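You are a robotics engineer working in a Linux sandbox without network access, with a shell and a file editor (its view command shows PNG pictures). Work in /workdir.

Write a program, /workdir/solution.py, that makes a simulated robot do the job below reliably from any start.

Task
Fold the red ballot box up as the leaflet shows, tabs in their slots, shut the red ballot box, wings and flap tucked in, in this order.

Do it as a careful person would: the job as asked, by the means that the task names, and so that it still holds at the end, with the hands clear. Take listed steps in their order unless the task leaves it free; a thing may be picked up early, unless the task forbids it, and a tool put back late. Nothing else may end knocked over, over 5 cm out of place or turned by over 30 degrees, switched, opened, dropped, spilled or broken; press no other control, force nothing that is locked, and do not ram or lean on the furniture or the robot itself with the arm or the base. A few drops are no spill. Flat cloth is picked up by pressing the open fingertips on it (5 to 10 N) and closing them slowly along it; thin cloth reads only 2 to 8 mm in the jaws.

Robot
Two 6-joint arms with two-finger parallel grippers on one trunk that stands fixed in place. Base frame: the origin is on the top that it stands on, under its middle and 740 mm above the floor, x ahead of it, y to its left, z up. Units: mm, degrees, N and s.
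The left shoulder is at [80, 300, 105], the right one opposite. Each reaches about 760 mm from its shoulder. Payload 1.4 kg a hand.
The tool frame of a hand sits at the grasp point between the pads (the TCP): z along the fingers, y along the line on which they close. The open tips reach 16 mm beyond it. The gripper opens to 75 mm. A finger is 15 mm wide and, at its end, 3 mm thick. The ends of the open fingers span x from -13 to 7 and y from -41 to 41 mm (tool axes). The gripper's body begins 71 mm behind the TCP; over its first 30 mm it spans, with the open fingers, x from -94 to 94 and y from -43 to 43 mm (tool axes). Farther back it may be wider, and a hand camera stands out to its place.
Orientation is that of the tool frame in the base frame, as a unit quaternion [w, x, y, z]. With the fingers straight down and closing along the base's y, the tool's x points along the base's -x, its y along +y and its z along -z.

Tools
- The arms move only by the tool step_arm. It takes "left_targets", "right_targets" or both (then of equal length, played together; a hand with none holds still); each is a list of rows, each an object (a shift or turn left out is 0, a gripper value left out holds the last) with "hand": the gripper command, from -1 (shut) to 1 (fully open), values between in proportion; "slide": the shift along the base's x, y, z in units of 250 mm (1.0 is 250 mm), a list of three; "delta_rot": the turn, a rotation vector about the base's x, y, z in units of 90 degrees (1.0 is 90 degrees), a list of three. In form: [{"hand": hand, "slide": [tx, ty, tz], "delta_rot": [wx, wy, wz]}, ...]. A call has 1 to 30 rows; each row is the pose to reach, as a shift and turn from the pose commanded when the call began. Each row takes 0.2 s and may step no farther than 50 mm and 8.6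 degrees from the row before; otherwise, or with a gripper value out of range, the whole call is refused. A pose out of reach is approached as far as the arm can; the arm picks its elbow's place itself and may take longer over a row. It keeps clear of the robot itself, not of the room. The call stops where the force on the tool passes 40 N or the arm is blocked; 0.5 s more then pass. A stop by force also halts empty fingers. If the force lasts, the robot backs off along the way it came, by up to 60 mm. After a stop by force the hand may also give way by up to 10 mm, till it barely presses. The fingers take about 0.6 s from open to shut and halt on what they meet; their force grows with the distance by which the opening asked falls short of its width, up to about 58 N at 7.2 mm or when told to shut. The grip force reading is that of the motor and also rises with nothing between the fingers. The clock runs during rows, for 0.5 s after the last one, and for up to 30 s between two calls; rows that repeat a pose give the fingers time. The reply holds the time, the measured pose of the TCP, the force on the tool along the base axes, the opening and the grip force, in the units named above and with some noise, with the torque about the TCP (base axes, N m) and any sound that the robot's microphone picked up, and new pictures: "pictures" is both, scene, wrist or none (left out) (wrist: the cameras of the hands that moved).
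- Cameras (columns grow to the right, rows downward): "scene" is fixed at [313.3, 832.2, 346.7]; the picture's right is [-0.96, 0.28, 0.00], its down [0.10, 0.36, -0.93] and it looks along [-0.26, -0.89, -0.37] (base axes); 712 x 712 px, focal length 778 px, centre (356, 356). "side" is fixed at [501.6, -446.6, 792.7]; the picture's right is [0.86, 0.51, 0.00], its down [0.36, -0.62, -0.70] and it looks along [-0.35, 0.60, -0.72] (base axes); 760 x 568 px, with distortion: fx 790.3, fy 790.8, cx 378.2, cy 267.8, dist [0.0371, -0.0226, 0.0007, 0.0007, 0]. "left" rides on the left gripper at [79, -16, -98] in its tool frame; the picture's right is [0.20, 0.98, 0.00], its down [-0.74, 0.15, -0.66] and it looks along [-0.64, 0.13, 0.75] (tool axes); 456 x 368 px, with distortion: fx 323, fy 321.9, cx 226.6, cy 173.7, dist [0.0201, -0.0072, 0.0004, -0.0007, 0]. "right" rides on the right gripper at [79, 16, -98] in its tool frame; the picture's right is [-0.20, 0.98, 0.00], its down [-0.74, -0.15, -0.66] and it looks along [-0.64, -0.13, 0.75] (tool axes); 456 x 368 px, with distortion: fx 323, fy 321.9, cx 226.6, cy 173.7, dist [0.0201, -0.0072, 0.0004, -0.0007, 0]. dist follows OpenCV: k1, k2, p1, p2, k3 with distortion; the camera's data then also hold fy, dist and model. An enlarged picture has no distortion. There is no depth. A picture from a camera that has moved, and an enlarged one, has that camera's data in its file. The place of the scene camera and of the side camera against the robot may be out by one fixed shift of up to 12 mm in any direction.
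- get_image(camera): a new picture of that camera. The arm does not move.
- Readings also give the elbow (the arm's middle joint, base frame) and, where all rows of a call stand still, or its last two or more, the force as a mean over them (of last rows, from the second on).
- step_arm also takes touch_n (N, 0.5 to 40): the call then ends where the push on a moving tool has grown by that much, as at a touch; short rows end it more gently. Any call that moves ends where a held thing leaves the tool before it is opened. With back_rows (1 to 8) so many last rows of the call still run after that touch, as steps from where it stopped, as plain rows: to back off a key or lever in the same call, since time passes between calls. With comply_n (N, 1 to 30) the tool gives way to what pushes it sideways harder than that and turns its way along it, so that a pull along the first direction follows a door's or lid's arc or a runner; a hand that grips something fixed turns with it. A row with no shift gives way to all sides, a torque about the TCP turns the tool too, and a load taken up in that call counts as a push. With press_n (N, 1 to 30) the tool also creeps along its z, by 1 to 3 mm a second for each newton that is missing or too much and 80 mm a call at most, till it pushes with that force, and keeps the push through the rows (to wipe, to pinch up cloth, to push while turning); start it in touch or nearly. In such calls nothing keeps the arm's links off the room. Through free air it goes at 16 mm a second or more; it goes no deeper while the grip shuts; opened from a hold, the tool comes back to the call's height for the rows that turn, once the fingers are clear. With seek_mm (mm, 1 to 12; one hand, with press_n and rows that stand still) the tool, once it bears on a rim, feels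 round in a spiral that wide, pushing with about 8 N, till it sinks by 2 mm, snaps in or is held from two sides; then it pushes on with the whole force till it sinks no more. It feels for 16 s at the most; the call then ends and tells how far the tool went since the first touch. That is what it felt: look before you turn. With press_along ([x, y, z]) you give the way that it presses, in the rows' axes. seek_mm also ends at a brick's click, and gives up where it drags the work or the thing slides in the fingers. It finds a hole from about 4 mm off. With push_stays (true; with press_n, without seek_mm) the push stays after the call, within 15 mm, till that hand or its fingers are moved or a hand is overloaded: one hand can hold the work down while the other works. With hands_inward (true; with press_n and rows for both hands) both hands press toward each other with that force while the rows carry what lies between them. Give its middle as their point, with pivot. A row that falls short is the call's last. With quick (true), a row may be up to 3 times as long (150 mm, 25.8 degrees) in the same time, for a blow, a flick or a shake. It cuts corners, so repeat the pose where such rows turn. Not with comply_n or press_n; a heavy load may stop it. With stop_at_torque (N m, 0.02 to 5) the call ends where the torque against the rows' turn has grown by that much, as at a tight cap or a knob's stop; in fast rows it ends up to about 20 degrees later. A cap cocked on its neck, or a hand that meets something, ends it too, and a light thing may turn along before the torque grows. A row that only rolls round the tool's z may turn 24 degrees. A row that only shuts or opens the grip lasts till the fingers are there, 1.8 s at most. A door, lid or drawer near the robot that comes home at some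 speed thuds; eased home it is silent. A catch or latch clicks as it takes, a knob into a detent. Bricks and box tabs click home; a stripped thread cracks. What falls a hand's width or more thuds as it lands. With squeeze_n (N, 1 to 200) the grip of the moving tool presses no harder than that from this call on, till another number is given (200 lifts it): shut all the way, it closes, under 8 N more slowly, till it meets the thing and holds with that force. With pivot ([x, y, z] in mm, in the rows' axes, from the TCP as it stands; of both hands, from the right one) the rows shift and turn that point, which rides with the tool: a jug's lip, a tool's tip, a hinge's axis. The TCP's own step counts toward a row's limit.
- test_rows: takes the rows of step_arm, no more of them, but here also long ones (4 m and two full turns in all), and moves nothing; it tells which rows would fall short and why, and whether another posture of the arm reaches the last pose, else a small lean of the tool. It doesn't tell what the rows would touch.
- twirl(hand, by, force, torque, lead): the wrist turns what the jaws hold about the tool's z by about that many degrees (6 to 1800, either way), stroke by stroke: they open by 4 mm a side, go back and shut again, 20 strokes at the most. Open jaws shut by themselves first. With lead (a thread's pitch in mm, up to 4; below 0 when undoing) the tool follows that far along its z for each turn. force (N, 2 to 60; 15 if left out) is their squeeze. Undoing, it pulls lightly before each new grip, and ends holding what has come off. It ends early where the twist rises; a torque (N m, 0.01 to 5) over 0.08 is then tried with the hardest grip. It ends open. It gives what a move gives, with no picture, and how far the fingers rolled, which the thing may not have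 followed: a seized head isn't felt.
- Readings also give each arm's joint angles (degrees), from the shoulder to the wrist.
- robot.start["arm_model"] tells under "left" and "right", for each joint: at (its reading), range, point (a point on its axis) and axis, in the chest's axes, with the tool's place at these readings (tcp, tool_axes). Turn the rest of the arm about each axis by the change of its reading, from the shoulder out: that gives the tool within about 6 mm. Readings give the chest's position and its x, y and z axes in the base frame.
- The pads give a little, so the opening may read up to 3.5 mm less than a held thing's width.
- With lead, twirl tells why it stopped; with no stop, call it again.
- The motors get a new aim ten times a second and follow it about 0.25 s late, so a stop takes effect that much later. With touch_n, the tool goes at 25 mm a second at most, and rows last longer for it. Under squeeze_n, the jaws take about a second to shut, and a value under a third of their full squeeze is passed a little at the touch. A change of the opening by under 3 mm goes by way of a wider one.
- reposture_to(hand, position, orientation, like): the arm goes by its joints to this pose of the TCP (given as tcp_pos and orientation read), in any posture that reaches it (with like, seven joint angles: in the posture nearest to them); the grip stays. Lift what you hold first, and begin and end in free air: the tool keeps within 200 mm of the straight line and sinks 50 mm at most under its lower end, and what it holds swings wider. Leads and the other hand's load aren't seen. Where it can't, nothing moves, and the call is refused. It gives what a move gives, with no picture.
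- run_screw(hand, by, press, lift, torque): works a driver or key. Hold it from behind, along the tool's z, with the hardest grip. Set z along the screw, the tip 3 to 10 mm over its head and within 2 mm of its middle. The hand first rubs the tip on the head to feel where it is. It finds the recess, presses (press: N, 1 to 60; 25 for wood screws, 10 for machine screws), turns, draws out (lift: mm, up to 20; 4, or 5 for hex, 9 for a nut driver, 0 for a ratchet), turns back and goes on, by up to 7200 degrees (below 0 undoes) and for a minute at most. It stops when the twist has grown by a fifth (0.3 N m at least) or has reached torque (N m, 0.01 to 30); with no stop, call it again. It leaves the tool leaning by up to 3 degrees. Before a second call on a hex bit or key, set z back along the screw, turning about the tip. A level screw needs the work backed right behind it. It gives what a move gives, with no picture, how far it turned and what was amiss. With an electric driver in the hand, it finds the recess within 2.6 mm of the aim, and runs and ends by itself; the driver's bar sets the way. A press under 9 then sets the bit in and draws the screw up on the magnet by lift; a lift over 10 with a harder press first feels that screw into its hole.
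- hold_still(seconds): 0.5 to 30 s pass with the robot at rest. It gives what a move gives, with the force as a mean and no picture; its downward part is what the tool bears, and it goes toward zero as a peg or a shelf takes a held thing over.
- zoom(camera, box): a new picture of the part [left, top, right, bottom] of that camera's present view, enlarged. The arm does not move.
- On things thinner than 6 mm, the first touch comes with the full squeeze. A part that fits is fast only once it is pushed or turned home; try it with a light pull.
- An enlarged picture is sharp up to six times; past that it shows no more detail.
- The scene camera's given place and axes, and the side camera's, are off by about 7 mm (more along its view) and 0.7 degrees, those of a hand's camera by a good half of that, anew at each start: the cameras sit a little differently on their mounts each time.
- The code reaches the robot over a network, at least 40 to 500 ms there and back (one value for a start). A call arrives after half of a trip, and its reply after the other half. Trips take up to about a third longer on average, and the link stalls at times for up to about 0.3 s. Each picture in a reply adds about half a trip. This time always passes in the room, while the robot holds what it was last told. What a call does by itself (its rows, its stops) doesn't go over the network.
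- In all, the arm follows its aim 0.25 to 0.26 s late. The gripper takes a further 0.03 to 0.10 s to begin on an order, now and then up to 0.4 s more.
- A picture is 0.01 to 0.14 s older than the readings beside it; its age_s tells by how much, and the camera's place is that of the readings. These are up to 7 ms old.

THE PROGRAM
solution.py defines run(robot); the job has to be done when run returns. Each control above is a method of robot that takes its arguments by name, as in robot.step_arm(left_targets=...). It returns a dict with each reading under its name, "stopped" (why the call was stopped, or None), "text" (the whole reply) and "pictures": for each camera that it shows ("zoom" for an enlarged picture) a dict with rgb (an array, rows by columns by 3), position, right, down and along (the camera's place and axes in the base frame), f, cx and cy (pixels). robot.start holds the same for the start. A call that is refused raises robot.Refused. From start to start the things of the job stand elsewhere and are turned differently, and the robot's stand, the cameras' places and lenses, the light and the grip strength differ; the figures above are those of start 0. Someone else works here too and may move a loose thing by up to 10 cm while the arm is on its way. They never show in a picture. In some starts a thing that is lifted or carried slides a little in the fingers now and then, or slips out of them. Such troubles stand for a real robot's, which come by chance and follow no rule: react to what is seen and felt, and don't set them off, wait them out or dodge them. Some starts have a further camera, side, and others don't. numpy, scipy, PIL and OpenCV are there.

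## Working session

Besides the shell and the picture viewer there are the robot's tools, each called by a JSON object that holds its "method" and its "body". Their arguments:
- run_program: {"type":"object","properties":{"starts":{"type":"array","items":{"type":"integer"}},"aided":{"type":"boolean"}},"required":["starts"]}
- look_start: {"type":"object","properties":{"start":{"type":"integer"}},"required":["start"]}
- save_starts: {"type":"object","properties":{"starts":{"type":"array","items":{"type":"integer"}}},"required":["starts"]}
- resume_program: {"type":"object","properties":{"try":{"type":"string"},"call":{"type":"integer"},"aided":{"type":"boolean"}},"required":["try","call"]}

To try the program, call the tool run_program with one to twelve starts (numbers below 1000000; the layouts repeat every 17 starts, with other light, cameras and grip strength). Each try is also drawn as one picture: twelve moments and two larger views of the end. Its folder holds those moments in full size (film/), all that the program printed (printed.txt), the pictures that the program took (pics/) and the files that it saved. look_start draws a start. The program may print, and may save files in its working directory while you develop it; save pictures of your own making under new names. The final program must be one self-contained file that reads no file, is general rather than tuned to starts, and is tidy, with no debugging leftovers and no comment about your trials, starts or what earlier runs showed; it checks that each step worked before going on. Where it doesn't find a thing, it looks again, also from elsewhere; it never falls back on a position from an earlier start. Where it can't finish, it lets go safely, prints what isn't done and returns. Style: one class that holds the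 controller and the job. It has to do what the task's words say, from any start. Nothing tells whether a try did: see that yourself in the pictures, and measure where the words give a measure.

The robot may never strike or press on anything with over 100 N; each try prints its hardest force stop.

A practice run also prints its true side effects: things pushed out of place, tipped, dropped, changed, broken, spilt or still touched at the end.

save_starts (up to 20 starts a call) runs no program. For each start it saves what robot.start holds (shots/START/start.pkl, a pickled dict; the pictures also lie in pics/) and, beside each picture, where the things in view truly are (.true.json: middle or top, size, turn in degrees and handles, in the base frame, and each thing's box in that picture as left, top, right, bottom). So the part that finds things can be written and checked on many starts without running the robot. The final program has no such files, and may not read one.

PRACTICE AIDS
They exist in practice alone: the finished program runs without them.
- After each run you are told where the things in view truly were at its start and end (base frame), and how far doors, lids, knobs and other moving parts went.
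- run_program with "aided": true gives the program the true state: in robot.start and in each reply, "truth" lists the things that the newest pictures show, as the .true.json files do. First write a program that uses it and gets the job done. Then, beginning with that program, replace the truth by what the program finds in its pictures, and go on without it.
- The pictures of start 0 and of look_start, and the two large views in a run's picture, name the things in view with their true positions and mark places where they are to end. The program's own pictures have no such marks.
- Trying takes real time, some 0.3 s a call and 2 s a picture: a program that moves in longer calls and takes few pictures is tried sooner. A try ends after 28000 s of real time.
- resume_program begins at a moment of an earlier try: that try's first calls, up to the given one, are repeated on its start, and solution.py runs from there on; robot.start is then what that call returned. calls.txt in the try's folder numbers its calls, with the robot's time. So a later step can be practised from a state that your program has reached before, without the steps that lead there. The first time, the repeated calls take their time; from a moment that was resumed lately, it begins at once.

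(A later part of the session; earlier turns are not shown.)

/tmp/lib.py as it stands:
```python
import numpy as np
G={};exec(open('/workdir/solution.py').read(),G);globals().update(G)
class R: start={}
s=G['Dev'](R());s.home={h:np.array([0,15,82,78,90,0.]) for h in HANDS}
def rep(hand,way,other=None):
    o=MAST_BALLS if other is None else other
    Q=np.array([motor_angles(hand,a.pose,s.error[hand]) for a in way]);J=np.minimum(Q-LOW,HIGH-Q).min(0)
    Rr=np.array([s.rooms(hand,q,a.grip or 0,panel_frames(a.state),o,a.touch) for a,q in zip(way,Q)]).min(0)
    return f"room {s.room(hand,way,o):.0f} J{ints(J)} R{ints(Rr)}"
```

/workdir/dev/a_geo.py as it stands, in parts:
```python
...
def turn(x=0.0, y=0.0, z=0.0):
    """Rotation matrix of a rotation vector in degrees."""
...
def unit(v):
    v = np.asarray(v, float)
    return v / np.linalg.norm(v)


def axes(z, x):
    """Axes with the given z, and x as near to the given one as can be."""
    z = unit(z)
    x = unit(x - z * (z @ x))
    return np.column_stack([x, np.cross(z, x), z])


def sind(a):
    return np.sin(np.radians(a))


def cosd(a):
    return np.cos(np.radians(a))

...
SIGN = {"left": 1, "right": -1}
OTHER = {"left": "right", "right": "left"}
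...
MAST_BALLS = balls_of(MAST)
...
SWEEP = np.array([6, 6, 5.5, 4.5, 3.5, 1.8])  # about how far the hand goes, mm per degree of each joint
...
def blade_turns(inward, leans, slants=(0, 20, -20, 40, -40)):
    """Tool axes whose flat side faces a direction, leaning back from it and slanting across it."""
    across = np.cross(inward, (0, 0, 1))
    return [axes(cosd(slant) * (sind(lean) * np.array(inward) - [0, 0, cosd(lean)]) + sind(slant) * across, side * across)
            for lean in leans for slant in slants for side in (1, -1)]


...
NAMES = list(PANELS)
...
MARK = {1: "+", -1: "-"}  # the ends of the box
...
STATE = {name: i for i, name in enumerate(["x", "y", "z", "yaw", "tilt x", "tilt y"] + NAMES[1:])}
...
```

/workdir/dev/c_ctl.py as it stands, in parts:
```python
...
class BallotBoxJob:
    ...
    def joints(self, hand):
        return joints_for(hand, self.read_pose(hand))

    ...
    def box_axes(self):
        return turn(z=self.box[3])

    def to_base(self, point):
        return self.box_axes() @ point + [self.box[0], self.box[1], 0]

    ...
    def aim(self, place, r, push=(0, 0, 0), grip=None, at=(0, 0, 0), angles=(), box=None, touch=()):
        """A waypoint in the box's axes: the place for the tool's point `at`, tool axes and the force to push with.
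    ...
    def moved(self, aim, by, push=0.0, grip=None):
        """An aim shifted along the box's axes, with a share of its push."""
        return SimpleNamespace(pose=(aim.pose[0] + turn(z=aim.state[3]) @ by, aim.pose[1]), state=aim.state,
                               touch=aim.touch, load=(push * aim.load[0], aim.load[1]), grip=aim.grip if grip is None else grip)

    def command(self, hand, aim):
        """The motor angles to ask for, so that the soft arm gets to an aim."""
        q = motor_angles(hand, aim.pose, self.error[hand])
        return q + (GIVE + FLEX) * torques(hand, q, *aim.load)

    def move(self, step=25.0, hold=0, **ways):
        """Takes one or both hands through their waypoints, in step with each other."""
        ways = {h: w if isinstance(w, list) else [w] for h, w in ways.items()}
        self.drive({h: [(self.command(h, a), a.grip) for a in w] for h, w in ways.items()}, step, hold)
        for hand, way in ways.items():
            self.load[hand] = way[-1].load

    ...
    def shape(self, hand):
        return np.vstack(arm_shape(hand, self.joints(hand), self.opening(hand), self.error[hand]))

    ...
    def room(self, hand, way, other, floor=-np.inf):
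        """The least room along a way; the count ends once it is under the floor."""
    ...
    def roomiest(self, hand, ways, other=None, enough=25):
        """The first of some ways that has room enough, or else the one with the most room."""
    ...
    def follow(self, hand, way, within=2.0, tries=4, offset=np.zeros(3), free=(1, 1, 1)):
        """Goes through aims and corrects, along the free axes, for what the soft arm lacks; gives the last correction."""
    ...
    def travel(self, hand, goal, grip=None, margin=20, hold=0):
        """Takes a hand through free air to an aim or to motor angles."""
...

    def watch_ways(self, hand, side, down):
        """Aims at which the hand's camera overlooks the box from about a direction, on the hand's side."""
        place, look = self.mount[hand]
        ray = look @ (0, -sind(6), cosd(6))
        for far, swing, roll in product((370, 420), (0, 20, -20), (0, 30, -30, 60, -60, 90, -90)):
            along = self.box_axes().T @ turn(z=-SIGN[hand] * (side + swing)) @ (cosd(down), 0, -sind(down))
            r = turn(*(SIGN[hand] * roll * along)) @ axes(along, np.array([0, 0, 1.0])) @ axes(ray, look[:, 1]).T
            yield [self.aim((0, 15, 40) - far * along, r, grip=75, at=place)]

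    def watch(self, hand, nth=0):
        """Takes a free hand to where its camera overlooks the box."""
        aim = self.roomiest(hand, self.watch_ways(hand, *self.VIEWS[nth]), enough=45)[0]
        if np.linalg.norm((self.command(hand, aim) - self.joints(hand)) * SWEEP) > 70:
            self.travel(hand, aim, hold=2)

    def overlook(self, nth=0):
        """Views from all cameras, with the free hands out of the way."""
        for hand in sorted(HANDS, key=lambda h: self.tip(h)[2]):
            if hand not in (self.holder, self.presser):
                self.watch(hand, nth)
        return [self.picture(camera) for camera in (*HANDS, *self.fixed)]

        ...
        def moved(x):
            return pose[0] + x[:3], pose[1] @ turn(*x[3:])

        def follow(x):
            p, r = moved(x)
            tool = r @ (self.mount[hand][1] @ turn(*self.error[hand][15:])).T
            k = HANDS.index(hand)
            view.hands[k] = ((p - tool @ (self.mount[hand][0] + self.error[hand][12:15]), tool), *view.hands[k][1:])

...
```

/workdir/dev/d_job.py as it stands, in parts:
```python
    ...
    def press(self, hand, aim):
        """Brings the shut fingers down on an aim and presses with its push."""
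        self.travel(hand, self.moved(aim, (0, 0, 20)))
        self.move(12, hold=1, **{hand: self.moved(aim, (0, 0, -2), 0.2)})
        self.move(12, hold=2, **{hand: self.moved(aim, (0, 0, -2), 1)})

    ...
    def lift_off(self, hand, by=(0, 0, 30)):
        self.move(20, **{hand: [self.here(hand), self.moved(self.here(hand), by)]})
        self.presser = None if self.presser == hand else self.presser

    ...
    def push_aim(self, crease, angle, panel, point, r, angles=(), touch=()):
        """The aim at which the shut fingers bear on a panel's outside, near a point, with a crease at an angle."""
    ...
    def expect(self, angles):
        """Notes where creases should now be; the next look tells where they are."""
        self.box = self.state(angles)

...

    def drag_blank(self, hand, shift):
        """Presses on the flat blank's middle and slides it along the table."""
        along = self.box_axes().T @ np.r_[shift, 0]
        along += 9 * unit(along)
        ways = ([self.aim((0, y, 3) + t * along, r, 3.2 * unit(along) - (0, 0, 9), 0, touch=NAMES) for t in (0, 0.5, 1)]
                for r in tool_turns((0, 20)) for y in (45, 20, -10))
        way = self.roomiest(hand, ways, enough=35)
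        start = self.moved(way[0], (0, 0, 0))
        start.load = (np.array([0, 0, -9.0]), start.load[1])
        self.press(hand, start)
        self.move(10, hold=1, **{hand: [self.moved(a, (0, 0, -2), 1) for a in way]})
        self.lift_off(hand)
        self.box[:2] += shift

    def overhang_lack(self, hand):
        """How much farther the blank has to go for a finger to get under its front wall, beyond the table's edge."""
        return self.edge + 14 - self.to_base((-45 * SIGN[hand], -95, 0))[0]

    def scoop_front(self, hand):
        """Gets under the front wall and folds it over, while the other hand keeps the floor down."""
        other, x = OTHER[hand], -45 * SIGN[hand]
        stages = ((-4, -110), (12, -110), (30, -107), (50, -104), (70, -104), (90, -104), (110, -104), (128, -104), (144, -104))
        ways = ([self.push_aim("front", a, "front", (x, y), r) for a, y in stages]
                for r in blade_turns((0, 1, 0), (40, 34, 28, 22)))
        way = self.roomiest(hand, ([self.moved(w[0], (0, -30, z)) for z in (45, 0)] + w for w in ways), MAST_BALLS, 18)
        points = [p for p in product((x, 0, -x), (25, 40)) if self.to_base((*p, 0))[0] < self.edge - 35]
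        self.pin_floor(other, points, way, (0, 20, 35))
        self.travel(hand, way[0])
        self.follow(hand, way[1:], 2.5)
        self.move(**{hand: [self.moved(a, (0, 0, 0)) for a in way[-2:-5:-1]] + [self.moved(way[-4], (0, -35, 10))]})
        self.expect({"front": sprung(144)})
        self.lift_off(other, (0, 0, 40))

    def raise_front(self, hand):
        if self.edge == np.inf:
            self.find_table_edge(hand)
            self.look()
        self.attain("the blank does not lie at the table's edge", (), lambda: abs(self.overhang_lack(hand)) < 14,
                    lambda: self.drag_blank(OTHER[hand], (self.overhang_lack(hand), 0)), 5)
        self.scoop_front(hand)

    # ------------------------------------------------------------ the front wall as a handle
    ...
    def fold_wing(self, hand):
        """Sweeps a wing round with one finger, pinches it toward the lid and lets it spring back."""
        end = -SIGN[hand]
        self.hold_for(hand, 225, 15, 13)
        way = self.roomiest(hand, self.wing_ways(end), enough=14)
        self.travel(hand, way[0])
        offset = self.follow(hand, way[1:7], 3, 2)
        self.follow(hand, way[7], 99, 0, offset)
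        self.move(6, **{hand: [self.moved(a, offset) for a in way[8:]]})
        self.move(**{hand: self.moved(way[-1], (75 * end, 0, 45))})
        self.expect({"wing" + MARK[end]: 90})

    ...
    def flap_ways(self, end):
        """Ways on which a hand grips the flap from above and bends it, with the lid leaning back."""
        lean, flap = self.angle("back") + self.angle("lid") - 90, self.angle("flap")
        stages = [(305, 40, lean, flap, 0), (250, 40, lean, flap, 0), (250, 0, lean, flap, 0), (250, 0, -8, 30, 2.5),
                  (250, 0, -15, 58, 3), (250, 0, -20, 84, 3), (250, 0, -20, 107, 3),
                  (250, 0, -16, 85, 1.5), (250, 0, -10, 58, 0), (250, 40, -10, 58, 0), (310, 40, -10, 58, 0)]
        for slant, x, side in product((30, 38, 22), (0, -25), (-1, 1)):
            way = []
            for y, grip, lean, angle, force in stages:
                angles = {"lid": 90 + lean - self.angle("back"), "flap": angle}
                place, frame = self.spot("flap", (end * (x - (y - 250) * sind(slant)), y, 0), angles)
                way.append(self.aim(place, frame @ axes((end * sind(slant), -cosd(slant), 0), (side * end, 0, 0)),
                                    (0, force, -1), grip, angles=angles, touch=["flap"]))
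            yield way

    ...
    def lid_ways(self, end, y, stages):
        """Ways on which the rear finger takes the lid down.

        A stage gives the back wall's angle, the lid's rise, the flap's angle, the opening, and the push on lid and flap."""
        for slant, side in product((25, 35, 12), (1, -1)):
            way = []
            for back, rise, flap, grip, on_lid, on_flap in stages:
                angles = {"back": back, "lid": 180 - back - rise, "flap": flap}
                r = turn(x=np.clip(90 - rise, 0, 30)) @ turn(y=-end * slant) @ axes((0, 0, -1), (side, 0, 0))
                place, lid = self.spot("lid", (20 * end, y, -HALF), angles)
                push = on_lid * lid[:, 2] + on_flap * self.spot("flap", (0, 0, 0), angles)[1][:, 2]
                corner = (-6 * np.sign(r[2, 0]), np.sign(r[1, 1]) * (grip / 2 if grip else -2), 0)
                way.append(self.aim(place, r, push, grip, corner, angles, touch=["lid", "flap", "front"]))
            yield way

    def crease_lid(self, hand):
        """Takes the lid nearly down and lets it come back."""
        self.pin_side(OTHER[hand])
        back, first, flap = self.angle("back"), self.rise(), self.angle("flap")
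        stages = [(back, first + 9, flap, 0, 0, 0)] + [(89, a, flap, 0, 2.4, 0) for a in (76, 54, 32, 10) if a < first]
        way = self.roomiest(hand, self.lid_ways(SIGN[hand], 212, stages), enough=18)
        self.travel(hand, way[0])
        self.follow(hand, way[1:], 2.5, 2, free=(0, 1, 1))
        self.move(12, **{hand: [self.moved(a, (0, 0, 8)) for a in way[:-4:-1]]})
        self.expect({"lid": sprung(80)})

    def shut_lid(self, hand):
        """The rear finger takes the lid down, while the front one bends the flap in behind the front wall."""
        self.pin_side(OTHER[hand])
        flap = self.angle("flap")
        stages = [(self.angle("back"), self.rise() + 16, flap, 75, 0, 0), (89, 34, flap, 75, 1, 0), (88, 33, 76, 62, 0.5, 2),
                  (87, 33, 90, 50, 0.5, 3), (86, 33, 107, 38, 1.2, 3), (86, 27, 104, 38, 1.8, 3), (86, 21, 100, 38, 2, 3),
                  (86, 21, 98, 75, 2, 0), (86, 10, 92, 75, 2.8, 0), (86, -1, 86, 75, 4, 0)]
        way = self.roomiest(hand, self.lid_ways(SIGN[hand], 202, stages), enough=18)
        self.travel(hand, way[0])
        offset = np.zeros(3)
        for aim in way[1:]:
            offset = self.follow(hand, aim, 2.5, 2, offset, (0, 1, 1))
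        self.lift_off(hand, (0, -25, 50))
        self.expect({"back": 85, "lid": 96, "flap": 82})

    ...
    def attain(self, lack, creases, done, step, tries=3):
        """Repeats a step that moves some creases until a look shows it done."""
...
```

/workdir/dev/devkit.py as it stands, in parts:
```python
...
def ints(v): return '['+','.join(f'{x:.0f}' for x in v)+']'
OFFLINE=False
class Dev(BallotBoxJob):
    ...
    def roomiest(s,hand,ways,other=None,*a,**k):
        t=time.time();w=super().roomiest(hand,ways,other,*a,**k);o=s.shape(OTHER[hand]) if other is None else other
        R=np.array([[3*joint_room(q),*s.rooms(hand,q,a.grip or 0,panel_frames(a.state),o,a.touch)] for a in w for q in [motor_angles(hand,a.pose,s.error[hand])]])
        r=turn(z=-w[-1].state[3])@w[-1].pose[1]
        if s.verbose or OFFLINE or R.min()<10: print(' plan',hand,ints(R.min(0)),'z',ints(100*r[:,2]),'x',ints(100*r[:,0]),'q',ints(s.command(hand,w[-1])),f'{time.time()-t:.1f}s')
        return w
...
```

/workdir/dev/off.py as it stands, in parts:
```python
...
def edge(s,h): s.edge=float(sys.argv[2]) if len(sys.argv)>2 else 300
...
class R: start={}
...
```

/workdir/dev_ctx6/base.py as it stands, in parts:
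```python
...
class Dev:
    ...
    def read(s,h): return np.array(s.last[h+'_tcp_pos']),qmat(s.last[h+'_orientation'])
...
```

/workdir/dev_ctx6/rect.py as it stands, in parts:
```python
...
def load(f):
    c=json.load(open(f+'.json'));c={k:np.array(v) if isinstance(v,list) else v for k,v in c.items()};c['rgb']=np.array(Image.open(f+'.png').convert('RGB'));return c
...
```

```bash
cd /workdir; python3 - <<'E'
s=open('dev/c_ctl.py').read()
s=s.replace('''        for far, swing, roll in product((370, 420), (0, 20, -20), (0, 30, -30, 60, -60, 90, -90)):
            along = self.box_axes().T @ turn(z=-SIGN[hand] * (side + swing)) @ (cosd(down), 0, -sind(down))
''','''        for swing, dip, far, roll in product((0, 20, -20, 45), (down, down + 14), (370, 430), (0, 30, -30, 60, -60, 90, -90)):
            along = self.box_axes().T @ turn(z=-SIGN[hand] * (side + swing)) @ (cosd(dip), 0, -sind(dip))
''').replace("*self.VIEWS[nth]), enough=45)","*self.VIEWS[nth]), enough=32)")
open('dev/c_ctl.py','w').write(s)
s=open('dev/devkit.py').read()
s=s.replace("if s.verbose or OFFLINE or R.min()<10:","if s.verbose or R.min()<(18 if OFFLINE else 10):")
open('dev/devkit.py','w').write(s)
E
./mk 014_start11 cal; time python3 dev/off.py 11 2>&1| cut -c1-150
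```

```text
/workdir/runs/014_start11/ck_cal.pkl call 50
STEP the front wall is not raised ['front'] t 112.7 real 0
STEP the blank does not lie at the table's edge () t 124.89999999999999 real 0
 plan right [31,144,192,192,23,8] z [34,53,-78] x [-94,19,-28] q [50,37,81,63,51,-24] 0.2s
STEP the back wall is not raised ['back', 'front'] t 179.1 real 3
 plan left [93,86,97,17,21,24] z [34,-76,-55] x [-94,-28,-20] q [49,16,134,-18,64,56] 0.3s
 plan right [7,100,187,165,260,146] z [41,30,-86] x [91,-7,41] q [67,-36,107,86,112,-102] 0.1s
STEP the front ear is not folded in ['front ear-'] t 247.7000000000001 real 5
 plan left [30,75,168,47,51,13] z [47,-0,-88] x [88,-0,47] q [34,-0,136,37,62,108] 0.3s
STEP the back ear is not folded in ['back ear-'] t 303.70000000000005 real 6
 plan left [24,111,194,49,28,11] z [50,40,-77] x [87,-21,45] q [33,0,143,-1,68,106] 0.2s
STEP a side wall is not raised ['outer-'] t 329.6000000000001 real 7
STEP the tabs are not in their slots ['outer-', 'top-', 'inner-'] t 354.20000000000016 real 7
STEP the front ear is not folded in ['front ear+'] t 385.4000000000001 real 8
 plan right [30,75,168,47,51,13] z [-47,-0,-88] x [-88,-0,47] q [34,-0,136,37,62,108] 0.4s
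STEP the back ear is not folded in ['back ear+'] t 432.4 real 9
 plan right [24,111,194,49,28,11] z [-50,40,-77] x [-87,-21,45] q [33,0,143,-1,68,106] 0.3s
STEP a side wall is not raised ['outer+'] t 459.4 real 10
STEP the tabs are not in their slots ['outer+', 'top+', 'inner+'] t 484.00000000000006 real 11
STEP a wing is not folded in ['wing+'] t 515.2 real 12
 plan right [40,154,197,77,86,15] z [-79,0,-62] x [-62,-0,79] q [21,1,129,39,38,103] 0.1s
STEP a wing is not folded in ['wing-'] t 545.9999999999999 real 13
 plan left [40,154,197,77,86,15] z [79,0,-62] x [62,-0,79] q [21,1,129,39,38,103] 0.1s
STEP the flap is not folded ['flap'] t 595.1999999999997 real 14
Trouble: the left hand has no room to work.
STEP the flap is not folded ['flap'] t 626.1999999999997 real 15
Trouble: the left hand has no room to work.
STEP the flap is not folded ['flap'] t 647.7999999999997 real 15
Trouble: the left hand has no room to work.
UNFINISHED the flap is not folded t 669.3999999999997 real 16
real	0m16.423s
user	0m16.566s
sys	0m0.056s
```

```bash
cd /workdir; ./mk 049 pin; cat > /tmp/r2.py <<'E'
exec(open('/tmp/lib.py').read())
s.error={k:0*v for k,v in s.error.items()}
print(s.box)
for B,L in((90,0),(87,-3),(85,-8)):
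  for x,yaw in((238,-92),(225,-92),(215,-92)):
    s.box[STATE['back']]=B;s.box[STATE['lid']]=L;s.box[0]=x;s.box[1]=0;s.box[3]=yaw
    ws=list(s.flap_ways(1));o=s.shape('right')+[x-238,0,0,0]
    rr=[s.room('left',w,o) for w in ws];k=int(np.argmax(rr));print(B,L,x,ints(rr),rep('left',ws[k],o))
E
python3 /tmp/r2.py
```

```text
/workdir/runs/049_start11/ck_pin.pkl call 478
[235.8  -0.7   0.  -92.8   0.    0.   90.3  90.6  -1.3  13.6  89.5  89.5  89.6  80.9  98.4  86.6  89.5  89.5  89.6  85.5  93.9  89.3]
90 0 238 [25,-32,23,-20,23,-27,13,-14,22,-39,23,-28] room 25 J[99,65,22,16,47,32] R[158,96,64,129,25]
90 0 225 [25,-37,23,-25,23,-32,13,-19,23,-45,24,-36] room 25 J[96,65,21,16,44,32] R[151,86,64,129,25]
90 0 215 [25,-41,23,-29,23,-36,13,-22,23,-52,24,-44] room 25 J[93,64,21,17,42,32] R[145,79,64,129,25]
87 -3 238 [25,-26,23,-14,23,-23,13,-9,-4,-35,-1,-25] room 25 J[100,65,22,9,47,32] R[150,98,64,129,25]
87 -3 225 [25,-31,23,-18,23,-28,13,-14,-1,-43,2,-34] room 25 J[97,65,21,9,45,32] R[148,88,64,129,25]
87 -3 215 [25,-35,23,-22,23,-31,13,-17,2,-50,3,-41] room 25 J[94,64,21,10,42,32] R[146,81,64,129,25]
85 -8 238 [-8,-24,-8,-13,21,-18,13,-6,-59,-33,-41,-24] room 21 J[105,58,18,7,57,31] R[150,116,79,129,23]
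85 -8 225 [-2,-29,-3,-17,23,-23,13,-10,-41,-41,-33,-32] room 23 J[102,57,17,9,57,31] R[147,106,78,129,23]
85 -8 215 [2,-33,0,-21,23,-26,13,-13,-34,-48,-28,-39] room 23 J[99,56,16,10,55,31] R[144,99,78,129,23]
```

```bash
cd /workdir; python3 - <<'E'
s=open('dev/d_job.py').read()
s=s.replace('''                way.append(self.aim(place, frame @ axes((end * sind(slant), -cosd(slant), 0), (side * end, 0, 0)),
                                    (0, force, -1), grip, angles=angles, touch=["flap"]))''','''                r = frame @ turn(x=max(0, -lean - angle - 3)) @ axes((end * sind(slant), -cosd(slant), 0), (side * end, 0, 0))
                way.append(self.aim(place, r, (0, force, -1), grip, angles=angles, touch=["flap"]))''')
s=s.replace('''self.expect({"wing" + MARK[end]: 90})''','''self.expect({"wing" + MARK[end]: 90, "back": 89, "lid": -1})''')
open('dev/d_job.py','w').write(s)
s=open('dev/c_ctl.py').read()
s=s.replace("product((0, 20, -20, 45), (down, down + 14), (370, 430),","product((0, 20, -20, 45, 70), (down, down + 14, down + 26), (370, 430),")
s=s.replace('''        for swing, dip, far, roll in product((0, 20, -20, 45, 70), (down, down + 14, down + 26), (370, 430), (0, 30, -30, 60, -60, 90, -90)):
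''','''        changes = sorted(product((0, 20, -20, 45, 70), (0, 13, 25)), key=lambda change: np.hypot(*change))
        for (swing, dip), far, roll in product(changes, (370, 430), (0, 30, -30, 60, -60, 90, -90, 130, -130)):
''').replace("(cosd(dip), 0, -sind(dip))","(cosd(down + dip), 0, -sind(down + dip))")
open('dev/c_ctl.py','w').write(s)
E
./mk 014_start11 cal; (for n in 11 0 1 2 3 5 6 7; do echo == $n; python3 dev/off.py $n 2>&1| cut -c1-150 | grep -v ^STEP; done > /tmp/o1 &  for n in 8 9 10 12 13 14 15 16; do echo == $n; python3 dev/off.py $n 360 2>&1| cut -c1-150 | grep -v ^STEP; done > /tmp/o2; wait); cat /tmp/o1 /tmp/o2 | grep -v 'q \[34,-0\|q \[33,0\|q \[21,1,\|q \[34,0\|q \[33,-0'
```

```text
/workdir/runs/014_start11/ck_cal.pkl call 50
== 11
 plan right [31,144,192,192,23,8] z [34,53,-78] x [-94,19,-28] q [50,37,81,63,51,-24] 0.2s
 plan left [93,86,97,17,21,24] z [34,-76,-55] x [-94,-28,-20] q [49,16,134,-18,64,56] 0.3s
 plan right [10,98,190,176,258,149] z [40,31,-86] x [91,-8,40] q [66,-37,108,85,110,-103] 0.2s
 plan left [39,150,193,75,86,15] z [79,-0,-62] x [62,0,79] q [21,0,130,39,38,103] 0.1s
 plan left [17,148,113,75,129,23] z [62,59,-53] x [-79,46,-41] q [69,-30,123,31,107,-50] 0.1s
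Trouble: there is no free way for the left hand.
Trouble: there is no free way for the left hand.
Trouble: there is no free way for the left hand.
UNFINISHED the lid is not shut t 712.5999999999993 real 33
== 0
Trouble: the left hand has no room to work.
UNFINISHED the left hand has no room to work t 112.7 real 0
== 1
 plan right [44,147,187,187,18,8] z [34,53,-78] x [-94,19,-28] q [45,29,93,61,51,-28] 0.2s
 plan left [93,86,97,17,21,24] z [34,-76,-55] x [-94,-28,-20] q [49,16,134,-18,64,56] 0.3s
 plan right [10,98,190,176,258,149] z [40,31,-86] x [91,-8,40] q [66,-37,108,85,110,-103] 0.1s
 plan left [39,150,193,75,86,15] z [79,-0,-62] x [62,0,79] q [21,0,130,39,38,103] 0.1s
 plan left [17,148,113,75,129,23] z [62,59,-53] x [-79,46,-41] q [69,-30,123,31,107,-50] 0.1s
Trouble: there is no free way for the left hand.
Trouble: there is no free way for the left hand.
Trouble: there is no free way for the left hand.
UNFINISHED the lid is not shut t 713.2999999999994 real 34
== 2
 plan right [93,86,97,17,21,24] z [-34,-76,-55] x [94,-28,-20] q [49,16,134,-18,64,56] 0.4s
 plan left [10,100,191,175,259,149] z [-40,32,-86] x [-91,-8,40] q [65,-37,108,85,110,-104] 0.1s
 plan right [39,150,193,75,86,15] z [-79,-0,-62] x [-62,0,79] q [21,0,130,39,38,103] 0.1s
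 plan right [17,148,113,75,129,23] z [-62,59,-53] x [79,46,-41] q [69,-30,123,31,107,-50] 0.2s
DONE t 686.4999999999993 real 24
== 3
 plan left [14,92,132,315,241,234] z [-72,5,-70] x [-58,50,64] q [32,-42,115,83,49,95] 0.2s
 plan left [11,113,166,113,259,238] z [-17,-48,-86] x [37,-84,40] q [74,-31,105,84,114,-94] 0.2s
Trouble: the right hand has no room to work.
 plan left [11,113,166,138,259,238] z [-17,-48,-86] x [37,-84,40] q [74,-31,105,84,114,-94] 0.1s
Trouble: the right hand has no room to work.
 plan left [11,113,166,138,259,238] z [-17,-48,-86] x [37,-84,40] q [74,-31,105,84,114,-94] 0.2s
Trouble: the right hand has no room to work.
 plan left [11,113,166,138,259,238] z [-17,-48,-86] x [37,-84,40] q [74,-31,105,84,114,-94] 0.2s
UNFINISHED the front wall is not raised t 142.90000000000003 real 2
== 5
 plan left [5,93,195,352,259,238] z [-38,-35,-86] x [-7,-91,40] q [65,-39,108,86,110,-104] 0.2s
 plan left [5,93,195,87,259,178] z [-38,-35,-86] x [-7,-91,40] q [65,-39,108,86,110,-104] 0.1s
 plan right [93,86,97,17,21,24] z [-34,-76,-55] x [94,-28,-20] q [49,16,134,-18,64,56] 0.4s
 plan left [10,100,191,175,259,149] z [-40,32,-86] x [-91,-8,40] q [65,-37,108,85,110,-104] 0.2s
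 plan right [39,150,193,75,86,15] z [-79,-0,-62] x [-62,0,79] q [21,0,130,39,38,103] 0.1s
 plan right [17,148,113,75,129,23] z [-62,59,-53] x [79,46,-41] q [69,-30,123,31,107,-50] 0.1s
DONE t 663.1999999999992 real 20
== 6
 plan left [11,118,230,156,254,247] z [-68,23,-69] x [-68,15,72] q [11,-26,109,82,45,114] 0.2s
 plan left [11,118,230,156,254,190] z [-68,23,-69] x [-68,15,72] q [11,-26,109,82,45,114] 0.2s
 plan right [93,86,97,17,21,24] z [-34,-76,-55] x [94,-28,-20] q [49,16,134,-18,64,56] 0.3s
 plan left [10,100,191,175,259,149] z [-40,32,-86] x [-91,-8,40] q [65,-37,108,85,110,-104] 0.1s
 plan right [39,150,193,75,86,15] z [-79,-0,-62] x [-62,0,79] q [21,0,130,39,38,103] 0.1s
 plan right [17,148,113,75,129,23] z [-62,59,-53] x [79,46,-41] q [69,-30,123,31,107,-50] 0.1s
DONE t 690.9999999999992 real 18
== 7
 plan left [11,78,204,168,219,204] z [-20,-55,-81] x [69,-67,29] q [48,-52,120,75,94,-114] 0.1s
 plan left [11,78,204,162,219,192] z [-20,-55,-81] x [69,-67,29] q [48,-52,120,75,94,-114] 0.1s
 plan left [93,86,97,17,21,24] z [34,-76,-55] x [-94,-28,-20] q [49,16,134,-18,64,56] 0.3s
 plan right [10,98,190,176,258,149] z [40,31,-86] x [91,-8,40] q [66,-37,108,85,110,-103] 0.1s
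 plan left [39,150,193,75,86,15] z [79,-0,-62] x [62,0,79] q [21,0,130,39,38,103] 0.1s
 plan left [17,148,113,75,129,23] z [62,59,-53] x [-79,46,-41] q [69,-30,123,31,107,-50] 0.1s
Trouble: there is no free way for the left hand.
Trouble: there is no free way for the left hand.
Trouble: there is no free way for the left hand.
UNFINISHED the lid is not shut t 715.8999999999994 real 33
== 8
 plan right [38,150,220,194,5,5] z [34,44,-83] x [-94,16,-30] q [42,36,79,63,56,-25] 0.2s
 plan left [93,86,97,17,16,24] z [34,-76,-55] x [-94,-28,-20] q [49,16,134,-18,64,56] 0.3s
 plan right [10,98,190,176,258,149] z [40,31,-86] x [91,-8,40] q [66,-37,108,85,110,-103] 0.1s
 plan left [39,150,193,75,86,15] z [79,-0,-62] x [62,0,79] q [21,0,130,39,38,103] 0.1s
 plan left [17,148,113,75,129,23] z [62,59,-53] x [-79,46,-41] q [69,-30,123,31,107,-50] 0.1s
Trouble: there is no free way for the left hand.
Trouble: there is no free way for the left hand.
Trouble: there is no free way for the left hand.
UNFINISHED the lid is not shut t 708.6999999999994 real 33
== 9
Trouble: the left hand has no room to work.
UNFINISHED the left hand has no room to work t 112.7 real 0
== 10
 plan left [93,86,97,17,16,24] z [34,-76,-55] x [-94,-28,-20] q [49,16,134,-18,64,56] 0.3s
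 plan right [10,98,190,176,258,149] z [40,31,-86] x [91,-8,40] q [66,-37,108,85,110,-103] 0.2s
 plan left [39,150,193,75,86,15] z [79,-0,-62] x [62,0,79] q [21,0,130,39,38,103] 0.1s
 plan left [17,148,113,75,129,23] z [62,59,-53] x [-79,46,-41] q [69,-30,123,31,107,-50] 0.1s
Trouble: there is no free way for the left hand.
Trouble: there is no free way for the left hand.
Trouble: there is no free way for the left hand.
UNFINISHED the lid is not shut t 716.3999999999994 real 33
== 12
 plan right [6,93,146,162,240,234] z [72,-7,-69] x [66,41,64] q [26,-38,113,86,46,87] 0.2s
Trouble: the left hand has no room to work.
Trouble: the left hand has no room to work.
Trouble: the left hand has no room to work.
UNFINISHED the front wall is not raised t 144.90000000000003 real 2
== 13
 plan right [21,142,221,194,11,5] z [34,44,-83] x [-94,16,-30] q [42,37,78,66,55,-30] 0.2s
LIMIT 79 right [34,52,43,87,56,-39]
 plan left [93,86,97,17,16,24] z [34,-76,-55] x [-94,-28,-20] q [49,16,134,-18,64,56] 0.4s
 plan right [10,98,190,176,258,149] z [40,31,-86] x [91,-8,40] q [66,-37,108,85,110,-103] 0.2s
 plan left [39,150,193,75,86,15] z [79,-0,-62] x [62,0,79] q [21,0,130,39,38,103] 0.1s
 plan left [17,148,113,75,129,23] z [62,59,-53] x [-79,46,-41] q [69,-30,123,31,107,-50] 0.2s
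Trouble: there is no free way for the left hand.
Trouble: there is no free way for the left hand.
Trouble: there is no free way for the left hand.
UNFINISHED the lid is not shut t 716.9999999999994 real 41
== 14
Trouble: the left hand has no room to work.
UNFINISHED the left hand has no room to work t 112.7 real 0
== 15
 plan right [17,145,226,194,15,5] z [34,44,-83] x [-94,16,-30] q [40,36,80,68,56,-34] 0.2s
LIMIT 77 right [33,51,45,89,56,-43]
 plan left [93,86,97,17,16,24] z [34,-76,-55] x [-94,-28,-20] q [49,16,134,-18,64,56] 0.4s
 plan right [10,98,190,176,258,149] z [40,31,-86] x [91,-8,40] q [66,-37,108,85,110,-103] 0.2s
 plan left [39,150,193,75,86,15] z [79,-0,-62] x [62,0,79] q [21,0,130,39,38,103] 0.1s
 plan left [17,148,113,75,129,23] z [62,59,-53] x [-79,46,-41] q [69,-30,123,31,107,-50] 0.1s
Trouble: there is no free way for the left hand.
Trouble: there is no free way for the left hand.
Trouble: there is no free way for the left hand.
UNFINISHED the lid is not shut t 714.5999999999995 real 34
== 16
Trouble: the left hand has no room to work.
UNFINISHED the left hand has no room to work t 112.7 real 0
```

```bash
cd /workdir; python3 - <<'E'
s=open('dev/c_ctl.py').read()
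a=s.index('    def watch_ways');b=s.index('    def overlook')
s=s[:a]+'''    def watch_ways(self, hand, heading, dip):
        """Aims at which the hand's camera overlooks the box, those nearest to a direction first."""
        place, look = self.mount[hand]
        camera = axes(look @ (0, -sind(6), cosd(6)), look[:, 1])
        wanted, *others = (self.box_axes().T @ turn(z=-SIGN[hand] * h) @ (cosd(d), 0, -sind(d))
                           for h, d in [(heading, dip), *product(range(0, 360, 20), (38, 50, 62, 74))])
        for along in [wanted] + sorted(others, key=lambda a: -a @ wanted):
            for far, roll in product((370, 310, 430), sorted(range(-150, 181, 30), key=abs)):
                r = turn(*(SIGN[hand] * roll * along)) @ axes(along, np.array([0, 0, 1.0])) @ camera.T
                yield [self.aim((0, 15, 40) - far * along, r, grip=75, at=place)]

    def watch(self, hand, nth=0):
        """Takes a free hand to where its camera overlooks the box."""
        aim = self.roomiest(hand, self.watch_ways(hand, *self.VIEWS[nth]), enough=30)[0]
        if np.linalg.norm((self.command(hand, aim) - self.joints(hand)) * SWEEP) > 70:
            self.travel(hand, aim, hold=2)

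'''+s[b:]
open('dev/c_ctl.py','w').write(s)
s=open('dev/d_job.py').read()
s=s.replace('''touch=["lid", "flap", "front"]))
            yield way''','''touch=["lid", "flap", "front"]))
            yield [self.moved(way[0], (0, 0, 55))] + way''')
s=s.replace('''        self.follow(hand, way[1:], 2.5, 2, free=(0, 1, 1))''','''        self.move(**{hand: way[1]})
        self.follow(hand, way[2:], 2.5, 2, free=(0, 1, 1))''')
s=s.replace('''        offset = np.zeros(3)
        for aim in way[1:]:
            offset = self.follow(hand, aim, 2.5, 2, offset, (0, 1, 1))''','''        self.move(**{hand: way[1]})
        offset = np.zeros(3)
        for aim in way[2:]:
            offset = self.follow(hand, aim, 2.5, 2, offset, (0, 1, 1))''')
open('dev/d_job.py','w').write(s)
E
./mk 030 back;cat > /tmp/r3.py <<'E'
exec(open('/tmp/lib.py').read())
s.error={k:0*v for k,v in s.error.items()};s.box[6:]=0
hand='right';x=45
stages = ((-4, -110), (12, -110), (30, -107), (50, -104), (70, -104), (90, -104), (110, -104), (128, -104), (144, -104))
for edge in(290,330,375):
 for yaw in(54,72,86,92):
  o=[]
  for y in(-120,-80,-40,0,40):
    s.edge=edge;s.box[[0,1,3]]=200,y,yaw;s.box[0]+=s.overhang_lack(hand)
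    ways = ([s.push_aim("front", a, "front", (x, yy), r) for a, yy in stages] for r in blade_turns((0, 1, 0), (40, 34, 28, 22)))
    ws=[[s.moved(w[0], (0, -30, z)) for z in (45, 0)] + w for w in ways]
    best=(-99,0)
    for k,w in enumerate(ws):
        r=s.room(hand,w,MAST_BALLS,best[0])
        if r>best[0]: best=(r,k)
    o.append(f'{best[0]:.0f}(lean{(40,34,28,22)[best[1]//10]},{best[1]%10})')
  print(edge,yaw,o)
E
python3 /tmp/r3.py
```

```text
/workdir/runs/030_start11/ck_back.pkl call 145
290 54 ['23(lean40,3)', '23(lean40,3)', '23(lean40,3)', '24(lean40,3)', '24(lean40,3)']
290 72 ['22(lean40,3)', '29(lean40,3)', '34(lean40,3)', '35(lean40,3)', '33(lean40,3)']
290 86 ['7(lean34,3)', '8(lean34,3)', '8(lean34,3)', '9(lean34,3)', '5(lean28,3)']
290 92 ['8(lean34,2)', '4(lean28,3)', '4(lean28,3)', '5(lean28,3)', '-10(lean40,7)']
330 54 ['24(lean40,3)', '24(lean40,3)', '24(lean40,3)', '25(lean40,3)', '25(lean40,3)']
330 72 ['6(lean34,3)', '6(lean34,3)', '7(lean34,3)', '7(lean34,3)', '7(lean34,3)']
330 86 ['9(lean34,2)', '4(lean28,3)', '5(lean28,3)', '-7(lean28,3)', '-10(lean40,7)']
330 92 ['0(lean40,6)', '0(lean40,6)', '-11(lean40,7)', '-11(lean22,7)', '-10(lean22,7)']
375 54 ['18(lean40,3)', '26(lean40,3)', '26(lean40,3)', '26(lean40,3)', '27(lean40,3)']
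375 72 ['3(lean28,3)', '3(lean28,3)', '3(lean28,3)', '4(lean28,3)', '-12(lean40,7)']
375 86 ['-2(lean28,2)', '-5(lean40,6)', '-12(lean34,7)', '-11(lean34,7)', '-14(lean28,7)']
375 92 ['0(lean22,2)', '0(lean22,2)', '-5(lean40,6)', '-10(lean22,7)', '-9(lean22,7)']
```

```bash
cd /workdir; cat dev/old_drag.py | cut -c1-170; grep -l drag_ runs/0[12]*/solution.py | head -20; for r in 018 019 020 021 022; do echo == $r; head -12 runs/${r}*/printed.txt | cut -c1-170; done
```

```text
    # ------------------------------------------------------------ handling

    def press_down(self, hand, place, r, force, at=(0, 0, 0)):
        """Lowers the tool onto what lies at a place, till it bears on it."""
        place = np.array(place, float)
        for _ in range(6):
            self.move(12, hold=2, **{hand: self.aim(place, r, (0, 0, -2), at=at)})
            if self.force(hand)[2] > 2:
                break
            place[2] -= 2
        else:
            raise Unfinished(f"the {hand} hand finds nothing to press on")
        if force > 2:
            self.move(20, **{hand: self.aim(place, r, (0, 0, -force), at=at)})
        return place

    def lift_off(self, hand, r, height=30):
        """Takes the load off a pressing hand where it is, and raises it."""
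        place = self.tip(hand)
        self.move(20, **{hand: [self.aim(place, r), self.aim(place + [0, 0, height], r)]})

    def slide_blank(self, goal):
        """Both hands press on the flat blank and take it toward a place (x, y, yaw), by 60 degrees at most."""
        start, to_box = self.box[[0, 1, 3]], self.box_axes().T
        angle = (goal[2] - start[2] + 180) % 360 - 180
        angle /= np.ceil(abs(angle) / 60 + 1e-6)
        shift, flat = to_box @ np.r_[goal[:2] - start[:2], 0], panel_frames(self.box)
        grips, far = {}, np.array([[0, 0, 5000, 0]])

        def way(point, t):
            return point + t * (shift + turn(z=angle) @ point - point)

        for hand in HANDS:
            s, options = SIGN[hand], []
            for x, y, lean in product((0, -40, 40, 80), (120, 90, 150), (3, 25)):
                point = to_box @ turn(z=-angle / 2) @ [x, s * y, 3]
                r = to_box @ axes((0.2, -s * sind(lean), -cosd(lean)), (-1, 0, 0))
                around = self.to_base(point) + block((-12, 12), (-12, 12), (0,))
                if card_distance(flat, around).max() < 3:
                    aims = [self.aim(way(point, t), r) for t in (0, 0.5, 1)]
                    room = min(min(3 * joint_room(q), 260 - a.pose[0][0] + 30, *self.rooms(hand, q, 0, flat, far)[:2])
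                               for a in aims for q in [self.command(hand, a)])
                    options.append((min(room, 40) - abs(x) / 10 - abs(y - 125) / 5 - lean / 2, room, point, r))
            _, room, *grips[hand] = max(options, key=lambda o: o[0], default=(0, 0))
            if room < 10:
                raise Unfinished("the blank is out of reach")
        for hand, (point, r) in grips.items():
            self.travel(hand, self.aim(point + [0, 0, 20], r, grip=0))
        for hand, (point, r) in grips.items():
            grips[hand][0] = self.press_down(hand, point, r, 10)
        count = int(max(np.linalg.norm(way(point, 1) - point) for point, _ in grips.values()) / 14) + 1
        for t in np.minimum(np.arange(1, count + 2) / count, 1):
            self.move(**{hand: self.aim(turn(z=angle * t) @ point + t * shift, r,
                                        np.r_[-self.force(hand)[:2].clip(-7, 7), -10])
                         for hand, (point, r) in grips.items()})
            if round(t*count)%3==0: self.show('dragged')
        for hand, (_, r) in grips.items():
            self.lift_off(hand, r, 40)
        self.box[[0, 1, 3]] = *goal[:2], start[2] + angle
runs/024_start11/solution.py
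runs/025_start11/solution.py
runs/026_start11/solution.py
runs/027_start11/solution.py
runs/028_start11/solution.py
runs/029_start11/solution.py
== 018
A#60 L[177,379,112]f[-1,1,-0]g0 R[181,-213,129]f[-3,0,-1]g0 [220,-48,2] 61/0 
right [221.7 -44.7   0.   60.7]
CHECK A call 60 t 131.3 real 27
== 019
[200.  -80.    0.   39.8]
A#63 L[92,55,39]f[0,1,-1]g0 R[-52,-38,41]f[1,0,-1]g0 [197,-62,2] 57/0 
[198.7 -58.6   0.   57. ]
[200. -80.   0.  -0.]
A#75 L[48,87,42]f[0,-0,0]g0 R[-42,-90,40]f[1,0,-2]g0 [189,-82,2] 25/0 
[190.6 -78.6   0.   24.9]
CHECK A call 75 t 155.1 real 71
== 020
free [-34,0,4][-4.5 -0.2 13.4] [-18,-4,4][-1.9  0.5  8.1] [8,-16,4][-1.1  0.6 -0.1] [30,-21,14][-1.5  0.7  1. ] [51,-25,27][-0.9  1.  -1.4]
closed [132,-0,4][5.8 0.7 9.5] [126,-1,4][2.9 0.1 4.5] [104,-9,4][-0.2 -0.  -0.3] [92,-8,8][ 0.5 -0.5  0.9] [81,-8,13][0.4 0.3 0.2]
closed y [130,2,5][1.6 2.7 9.1] [129,4,5][1.6 6.9 9.6] [128,-34,5][1.  4.  5.1] [125,-93,13][ 1.1  1.  -0.7] [124,-117,22][-0.2  1.3 -0.5]
open [131,-1,5][2.1 0.6 7. ] [121,-4,5][ 2.  -1.3  4.1] [111,-5,7][0.6 0.8 0.4] [100,-4,11][ 0.3  0.  -0.4] [91,-4,17][ 0.6  0.1 -0.1]
end#93 L[80,-3,53]f[0,0,0]g30 R[-58,4,10]f[-1,3,32]g0 [198,36,2] 79/0 
== 021
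dragged#59 L[32,-16,5]f[7,6,21]g0 R[-178,-38,4]f[6,-2,14]g0 [201,-47,2] 59/0 
[200.  -80.    0.   39.8]
A#62 L[91,94,40]f[0,1,-1]g0 R[-60,-59,40]f[0,1,-1]g0 [201,-47,2] 59/0 
[202.7 -43.6   0.   59.2]
TEXT 70 ['stops so far: 1, the hardest at 40 N', 'stopped in row 14 (right hand): the force on the tool passed its limit at 40 N (the readings are from after the stop); t
Traceback (most recent call last):
  File "solution.py", line 1048, in run
    s.slide_blank(np.array([200,-80,0.]));s.snap('A','side',overlay=True);print(s.box[:4]);s.show('A');s.cheat();print(s.box[:4])
== 022
dragged#58 L[87,49,4]f[4,2,17]g0 R[-88,-52,5]f[4,1,8]g0 [186,16,2] 80/0 
dragged#59 L[76,41,5]f[4,3,16]g0 R[-107,-55,5]f[6,-1,11]g0 [189,3,2] 77/0 
dragged#60 L[55,17,4]f[6,4,13]g0 R[-137,-49,5]f[5,-4,13]g0 [192,-20,2] 70/0 
dragged#61 L[27,-18,4]f[3,2,4]g0 R[-160,-36,4]f[5,-5,13]g0 [193,-38,2] 62/0 
dragged#62 L[13,-40,4]f[2,2,7]g0 R[-170,-29,4]f[6,-4,10]g0 [192,-42,2] 60/0 
dragged#63 L[8,-43,4]f[3,3,9]g0 R[-183,-22,4]f[6,-4,10]g0 [191,-47,2] 58/0 
dragged#64 L[-4,-52,4]f[3,3,9]g0 R[-199,-15,4]f[7,-4,11]g0 [191,-58,2] 54/0 
dragged#65 L[-4,-52,4]f[3,3,9]g0 R[-199,-14,4]f[6,-4,12]g0 [191,-59,2] 54/0 
dragged#66 L[-5,-52,4]f[2,3,10]g0 R[-200,-14,4]f[5,-3,11]g0 [191,-59,2] 54/0 
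dragged#67 L[-5,-53,4]f[2,2,10]g0 R[-201,-14,3]f[5,-3,13]g0 [191,-59,2] 54/0 
[200.  -80.    0.   39.8]
A#70 L[86,43,38]f[0,-1,-0]g0 R[-93,-54,41]f[0,-0,0]g0 [191,-59,2] 54/0 
```

View /workdir/shots/4/pics/000_scene.png

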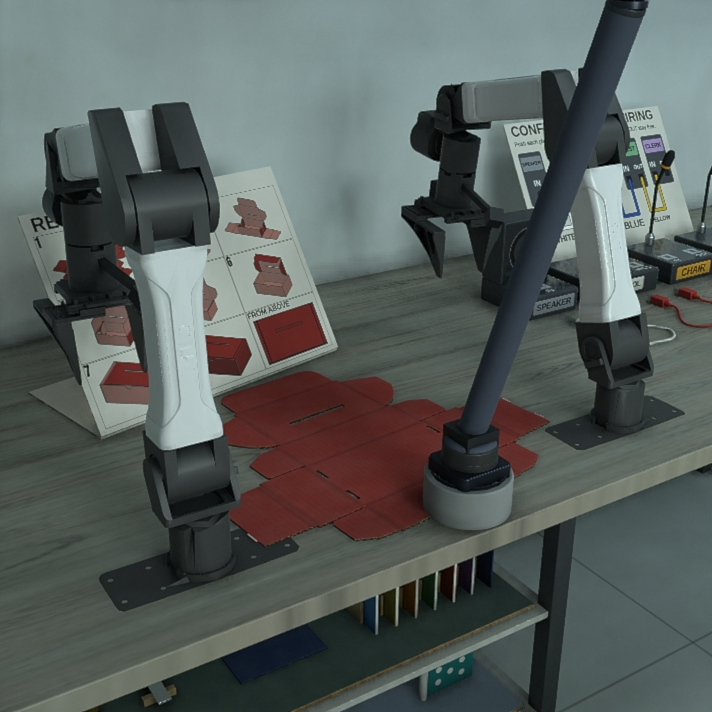

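```bash
cd /workdir; python3 - <<'E'
s=open('dev/d_job.py').read()
a=s.index('    def drag_blank');b=s.index('    def scoop_front')
s=s[:a]+'''    def drag_blank(self, hand, goal):
        """Presses the open fingers on the flat blank's middle and slides it along the table, toward (x, y, yaw)."""
        stations = self.stations(goal)
        change = stations[-1] - stations[0]
        along = unit(np.r_[change[:2], 0] + 1e-6)
        stations.append(stations[-1] + np.r_[9 * along, np.clip(change[3], -3, 3)])
        ways = ([self.aim((0, y, 3), r, 4 * along @ turn(z=box[3]) - (0, 0, 12), 75, box=box, touch=NAMES) for box in stations]
                for roll in (0, 180, 30, -30, 150, -150, 60, -60) for y in (35, 10, 60)
                for r in [self.box_axes().T @ turn(z=roll - change[3] / 2) @ axes((0, 0, -1), along)])
        way = self.roomiest(hand, ways, enough=30)
        start = self.moved(way[0], (0, 0, 0))
        start.load = (np.array([0, 0, -12.0]), start.load[1])
        self.press(hand, start)
        self.move(10, hold=1, **{hand: [self.moved(a, (0, 0, -2), 1) for a in way]})
        self.lift_off(hand)
        self.box[:4] = stations[-2]

    def overhang_lack(self, hand):
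        """How much farther the blank has to go for a finger to get under its front wall, beyond the table's edge."""
        return self.edge + 14 - self.to_base((-45 * SIGN[hand], -95, 0))[0]

'''+s[b:]
a=s.index('        self.attain("the blank does not lie');b=s.index('        self.scoop_front(hand)\n')
s=s[:a]+'''        yaw = 90 + 30 * SIGN[hand]
        self.attain("the blank does not lie at the table's edge", (),
                    lambda: abs(self.overhang_lack(hand)) < 12 and abs(self.box[3] - yaw) < 9 and abs(self.box[1]) < 60,
                    lambda: self.drag_blank(OTHER[hand], (self.edge - 91, np.clip(self.box[1], -30, 30), yaw)), 5)
'''+s[b:]
open('dev/d_job.py','w').write(s)
E
./mk 014_start11 cal; (for n in 11 0 1 2 3 5 6 7; do echo == $n; python3 dev/off.py $n 2>&1| cut -c1-150 | grep -v ^STEP; done > /tmp/o1 &  for n in 8 9 10 12 13 14 15 16; do echo == $n; python3 dev/off.py $n 370 2>&1| cut -c1-150 | grep -v ^STEP; done > /tmp/o2; wait); cat /tmp/o1 /tmp/o2 | grep -v 'q \[34,-0\|q \[33,0\|q \[21,[01],\|q \[34,0\|q \[33,-0\|q \[49,16\|q \[69,-30'
```

```text
/workdir/runs/014_start11/ck_cal.pkl call 50
== 11
 plan left [45,128,96,63,106,15] z [57,41,-71] x [-82,29,-50] q [77,-11,132,18,103,-30] 0.1s
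DONE t 682.0999999999992 real 16
== 0
Trouble: the right hand has no room to work.
Trouble: the right hand has no room to work.
Trouble: the right hand has no room to work.
Trouble: the right hand has no room to work.
Trouble: the right hand has no room to work.
Trouble: the blank does not lie at the table's edge.
Trouble: the right hand has no room to work.
Trouble: the right hand has no room to work.
Trouble: the right hand has no room to work.
Trouble: the right hand has no room to work.
Trouble: the right hand has no room to work.
Trouble: the blank does not lie at the table's edge.
Trouble: the right hand has no room to work.
Trouble: the right hand has no room to work.
Trouble: the right hand has no room to work.
Trouble: the right hand has no room to work.
Trouble: the right hand has no room to work.
Trouble: the blank does not lie at the table's edge.
UNFINISHED the front wall is not raised t 122.89999999999999 real 25
== 1
 plan left [45,128,96,63,106,15] z [57,41,-71] x [-82,29,-50] q [77,-11,132,18,103,-30] 0.1s
DONE t 679.799999999999 real 19
== 2
 plan right [45,128,96,63,106,15] z [-57,41,-71] x [82,29,-50] q [77,-11,132,18,103,-30] 0.1s
DONE t 674.4999999999993 real 15
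== 3
 plan left [45,128,96,63,106,15] z [57,41,-71] x [-82,29,-50] q [77,-11,132,18,103,-30] 0.1s
DONE t 674.6999999999992 real 17
== 5
 plan right [45,128,96,63,106,15] z [-57,41,-71] x [82,29,-50] q [77,-11,132,18,103,-30] 0.1s
DONE t 680.0999999999992 real 16
== 6
 plan right [45,128,96,63,106,15] z [-57,41,-71] x [82,29,-50] q [77,-11,132,18,103,-30] 0.1s
DONE t 686.0999999999992 real 17
== 7
 plan left [45,128,96,63,106,15] z [57,41,-71] x [-82,29,-50] q [77,-11,132,18,103,-30] 0.1s
DONE t 671.6999999999992 real 17
== 8
 plan left [45,128,96,63,106,15] z [57,41,-71] x [-82,29,-50] q [77,-11,132,18,103,-30] 0.1s
DONE t 674.7999999999993 real 15
== 9
 plan right [18,117,231,194,27,34] z [34,60,-72] x [-94,22,-26] q [39,42,75,57,47,-11] 0.2s
 plan left [45,128,96,63,106,15] z [57,41,-71] x [-82,29,-50] q [77,-11,132,18,103,-30] 0.1s
DONE t 672.5999999999992 real 18
== 10
 plan left [45,128,96,63,106,15] z [57,41,-71] x [-82,29,-50] q [77,-11,132,18,103,-30] 0.1s
DONE t 680.3999999999992 real 17
== 12
 plan left [18,117,231,194,27,34] z [-34,60,-72] x [94,22,-26] q [39,42,75,57,47,-11] 0.2s
 plan right [45,128,96,63,106,15] z [-57,41,-71] x [82,29,-50] q [77,-11,132,18,103,-30] 0.1s
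DONE t 683.3999999999992 real 16
== 13
 plan left [45,128,96,63,106,15] z [57,41,-71] x [-82,29,-50] q [77,-11,132,18,103,-30] 0.1s
DONE t 670.7999999999992 real 15
== 14
 plan right [79,206,74,5,43,40] z [0,0,-100] x [60,80,0] q [49,37,85,57,98,54] 0.1s
 plan right [45,128,96,63,106,15] z [-57,41,-71] x [82,29,-50] q [77,-11,132,18,103,-30] 0.1s
DONE t 682.9999999999991 real 16
== 15
 plan left [24,189,58,9,42,39] z [0,0,-100] x [-80,60,0] q [49,35,88,55,98,70] 0.1s
 plan left [45,128,96,63,106,15] z [57,41,-71] x [-82,29,-50] q [77,-11,132,18,103,-30] 0.1s
DONE t 675.6999999999992 real 15
== 16
 plan right [18,117,231,194,27,34] z [34,60,-72] x [-94,22,-26] q [39,42,75,57,47,-11] 0.2s
 plan left [45,128,96,63,106,15] z [57,41,-71] x [-82,29,-50] q [77,-11,132,18,103,-30] 0.1s
DONE t 676.9999999999993 real 16
```

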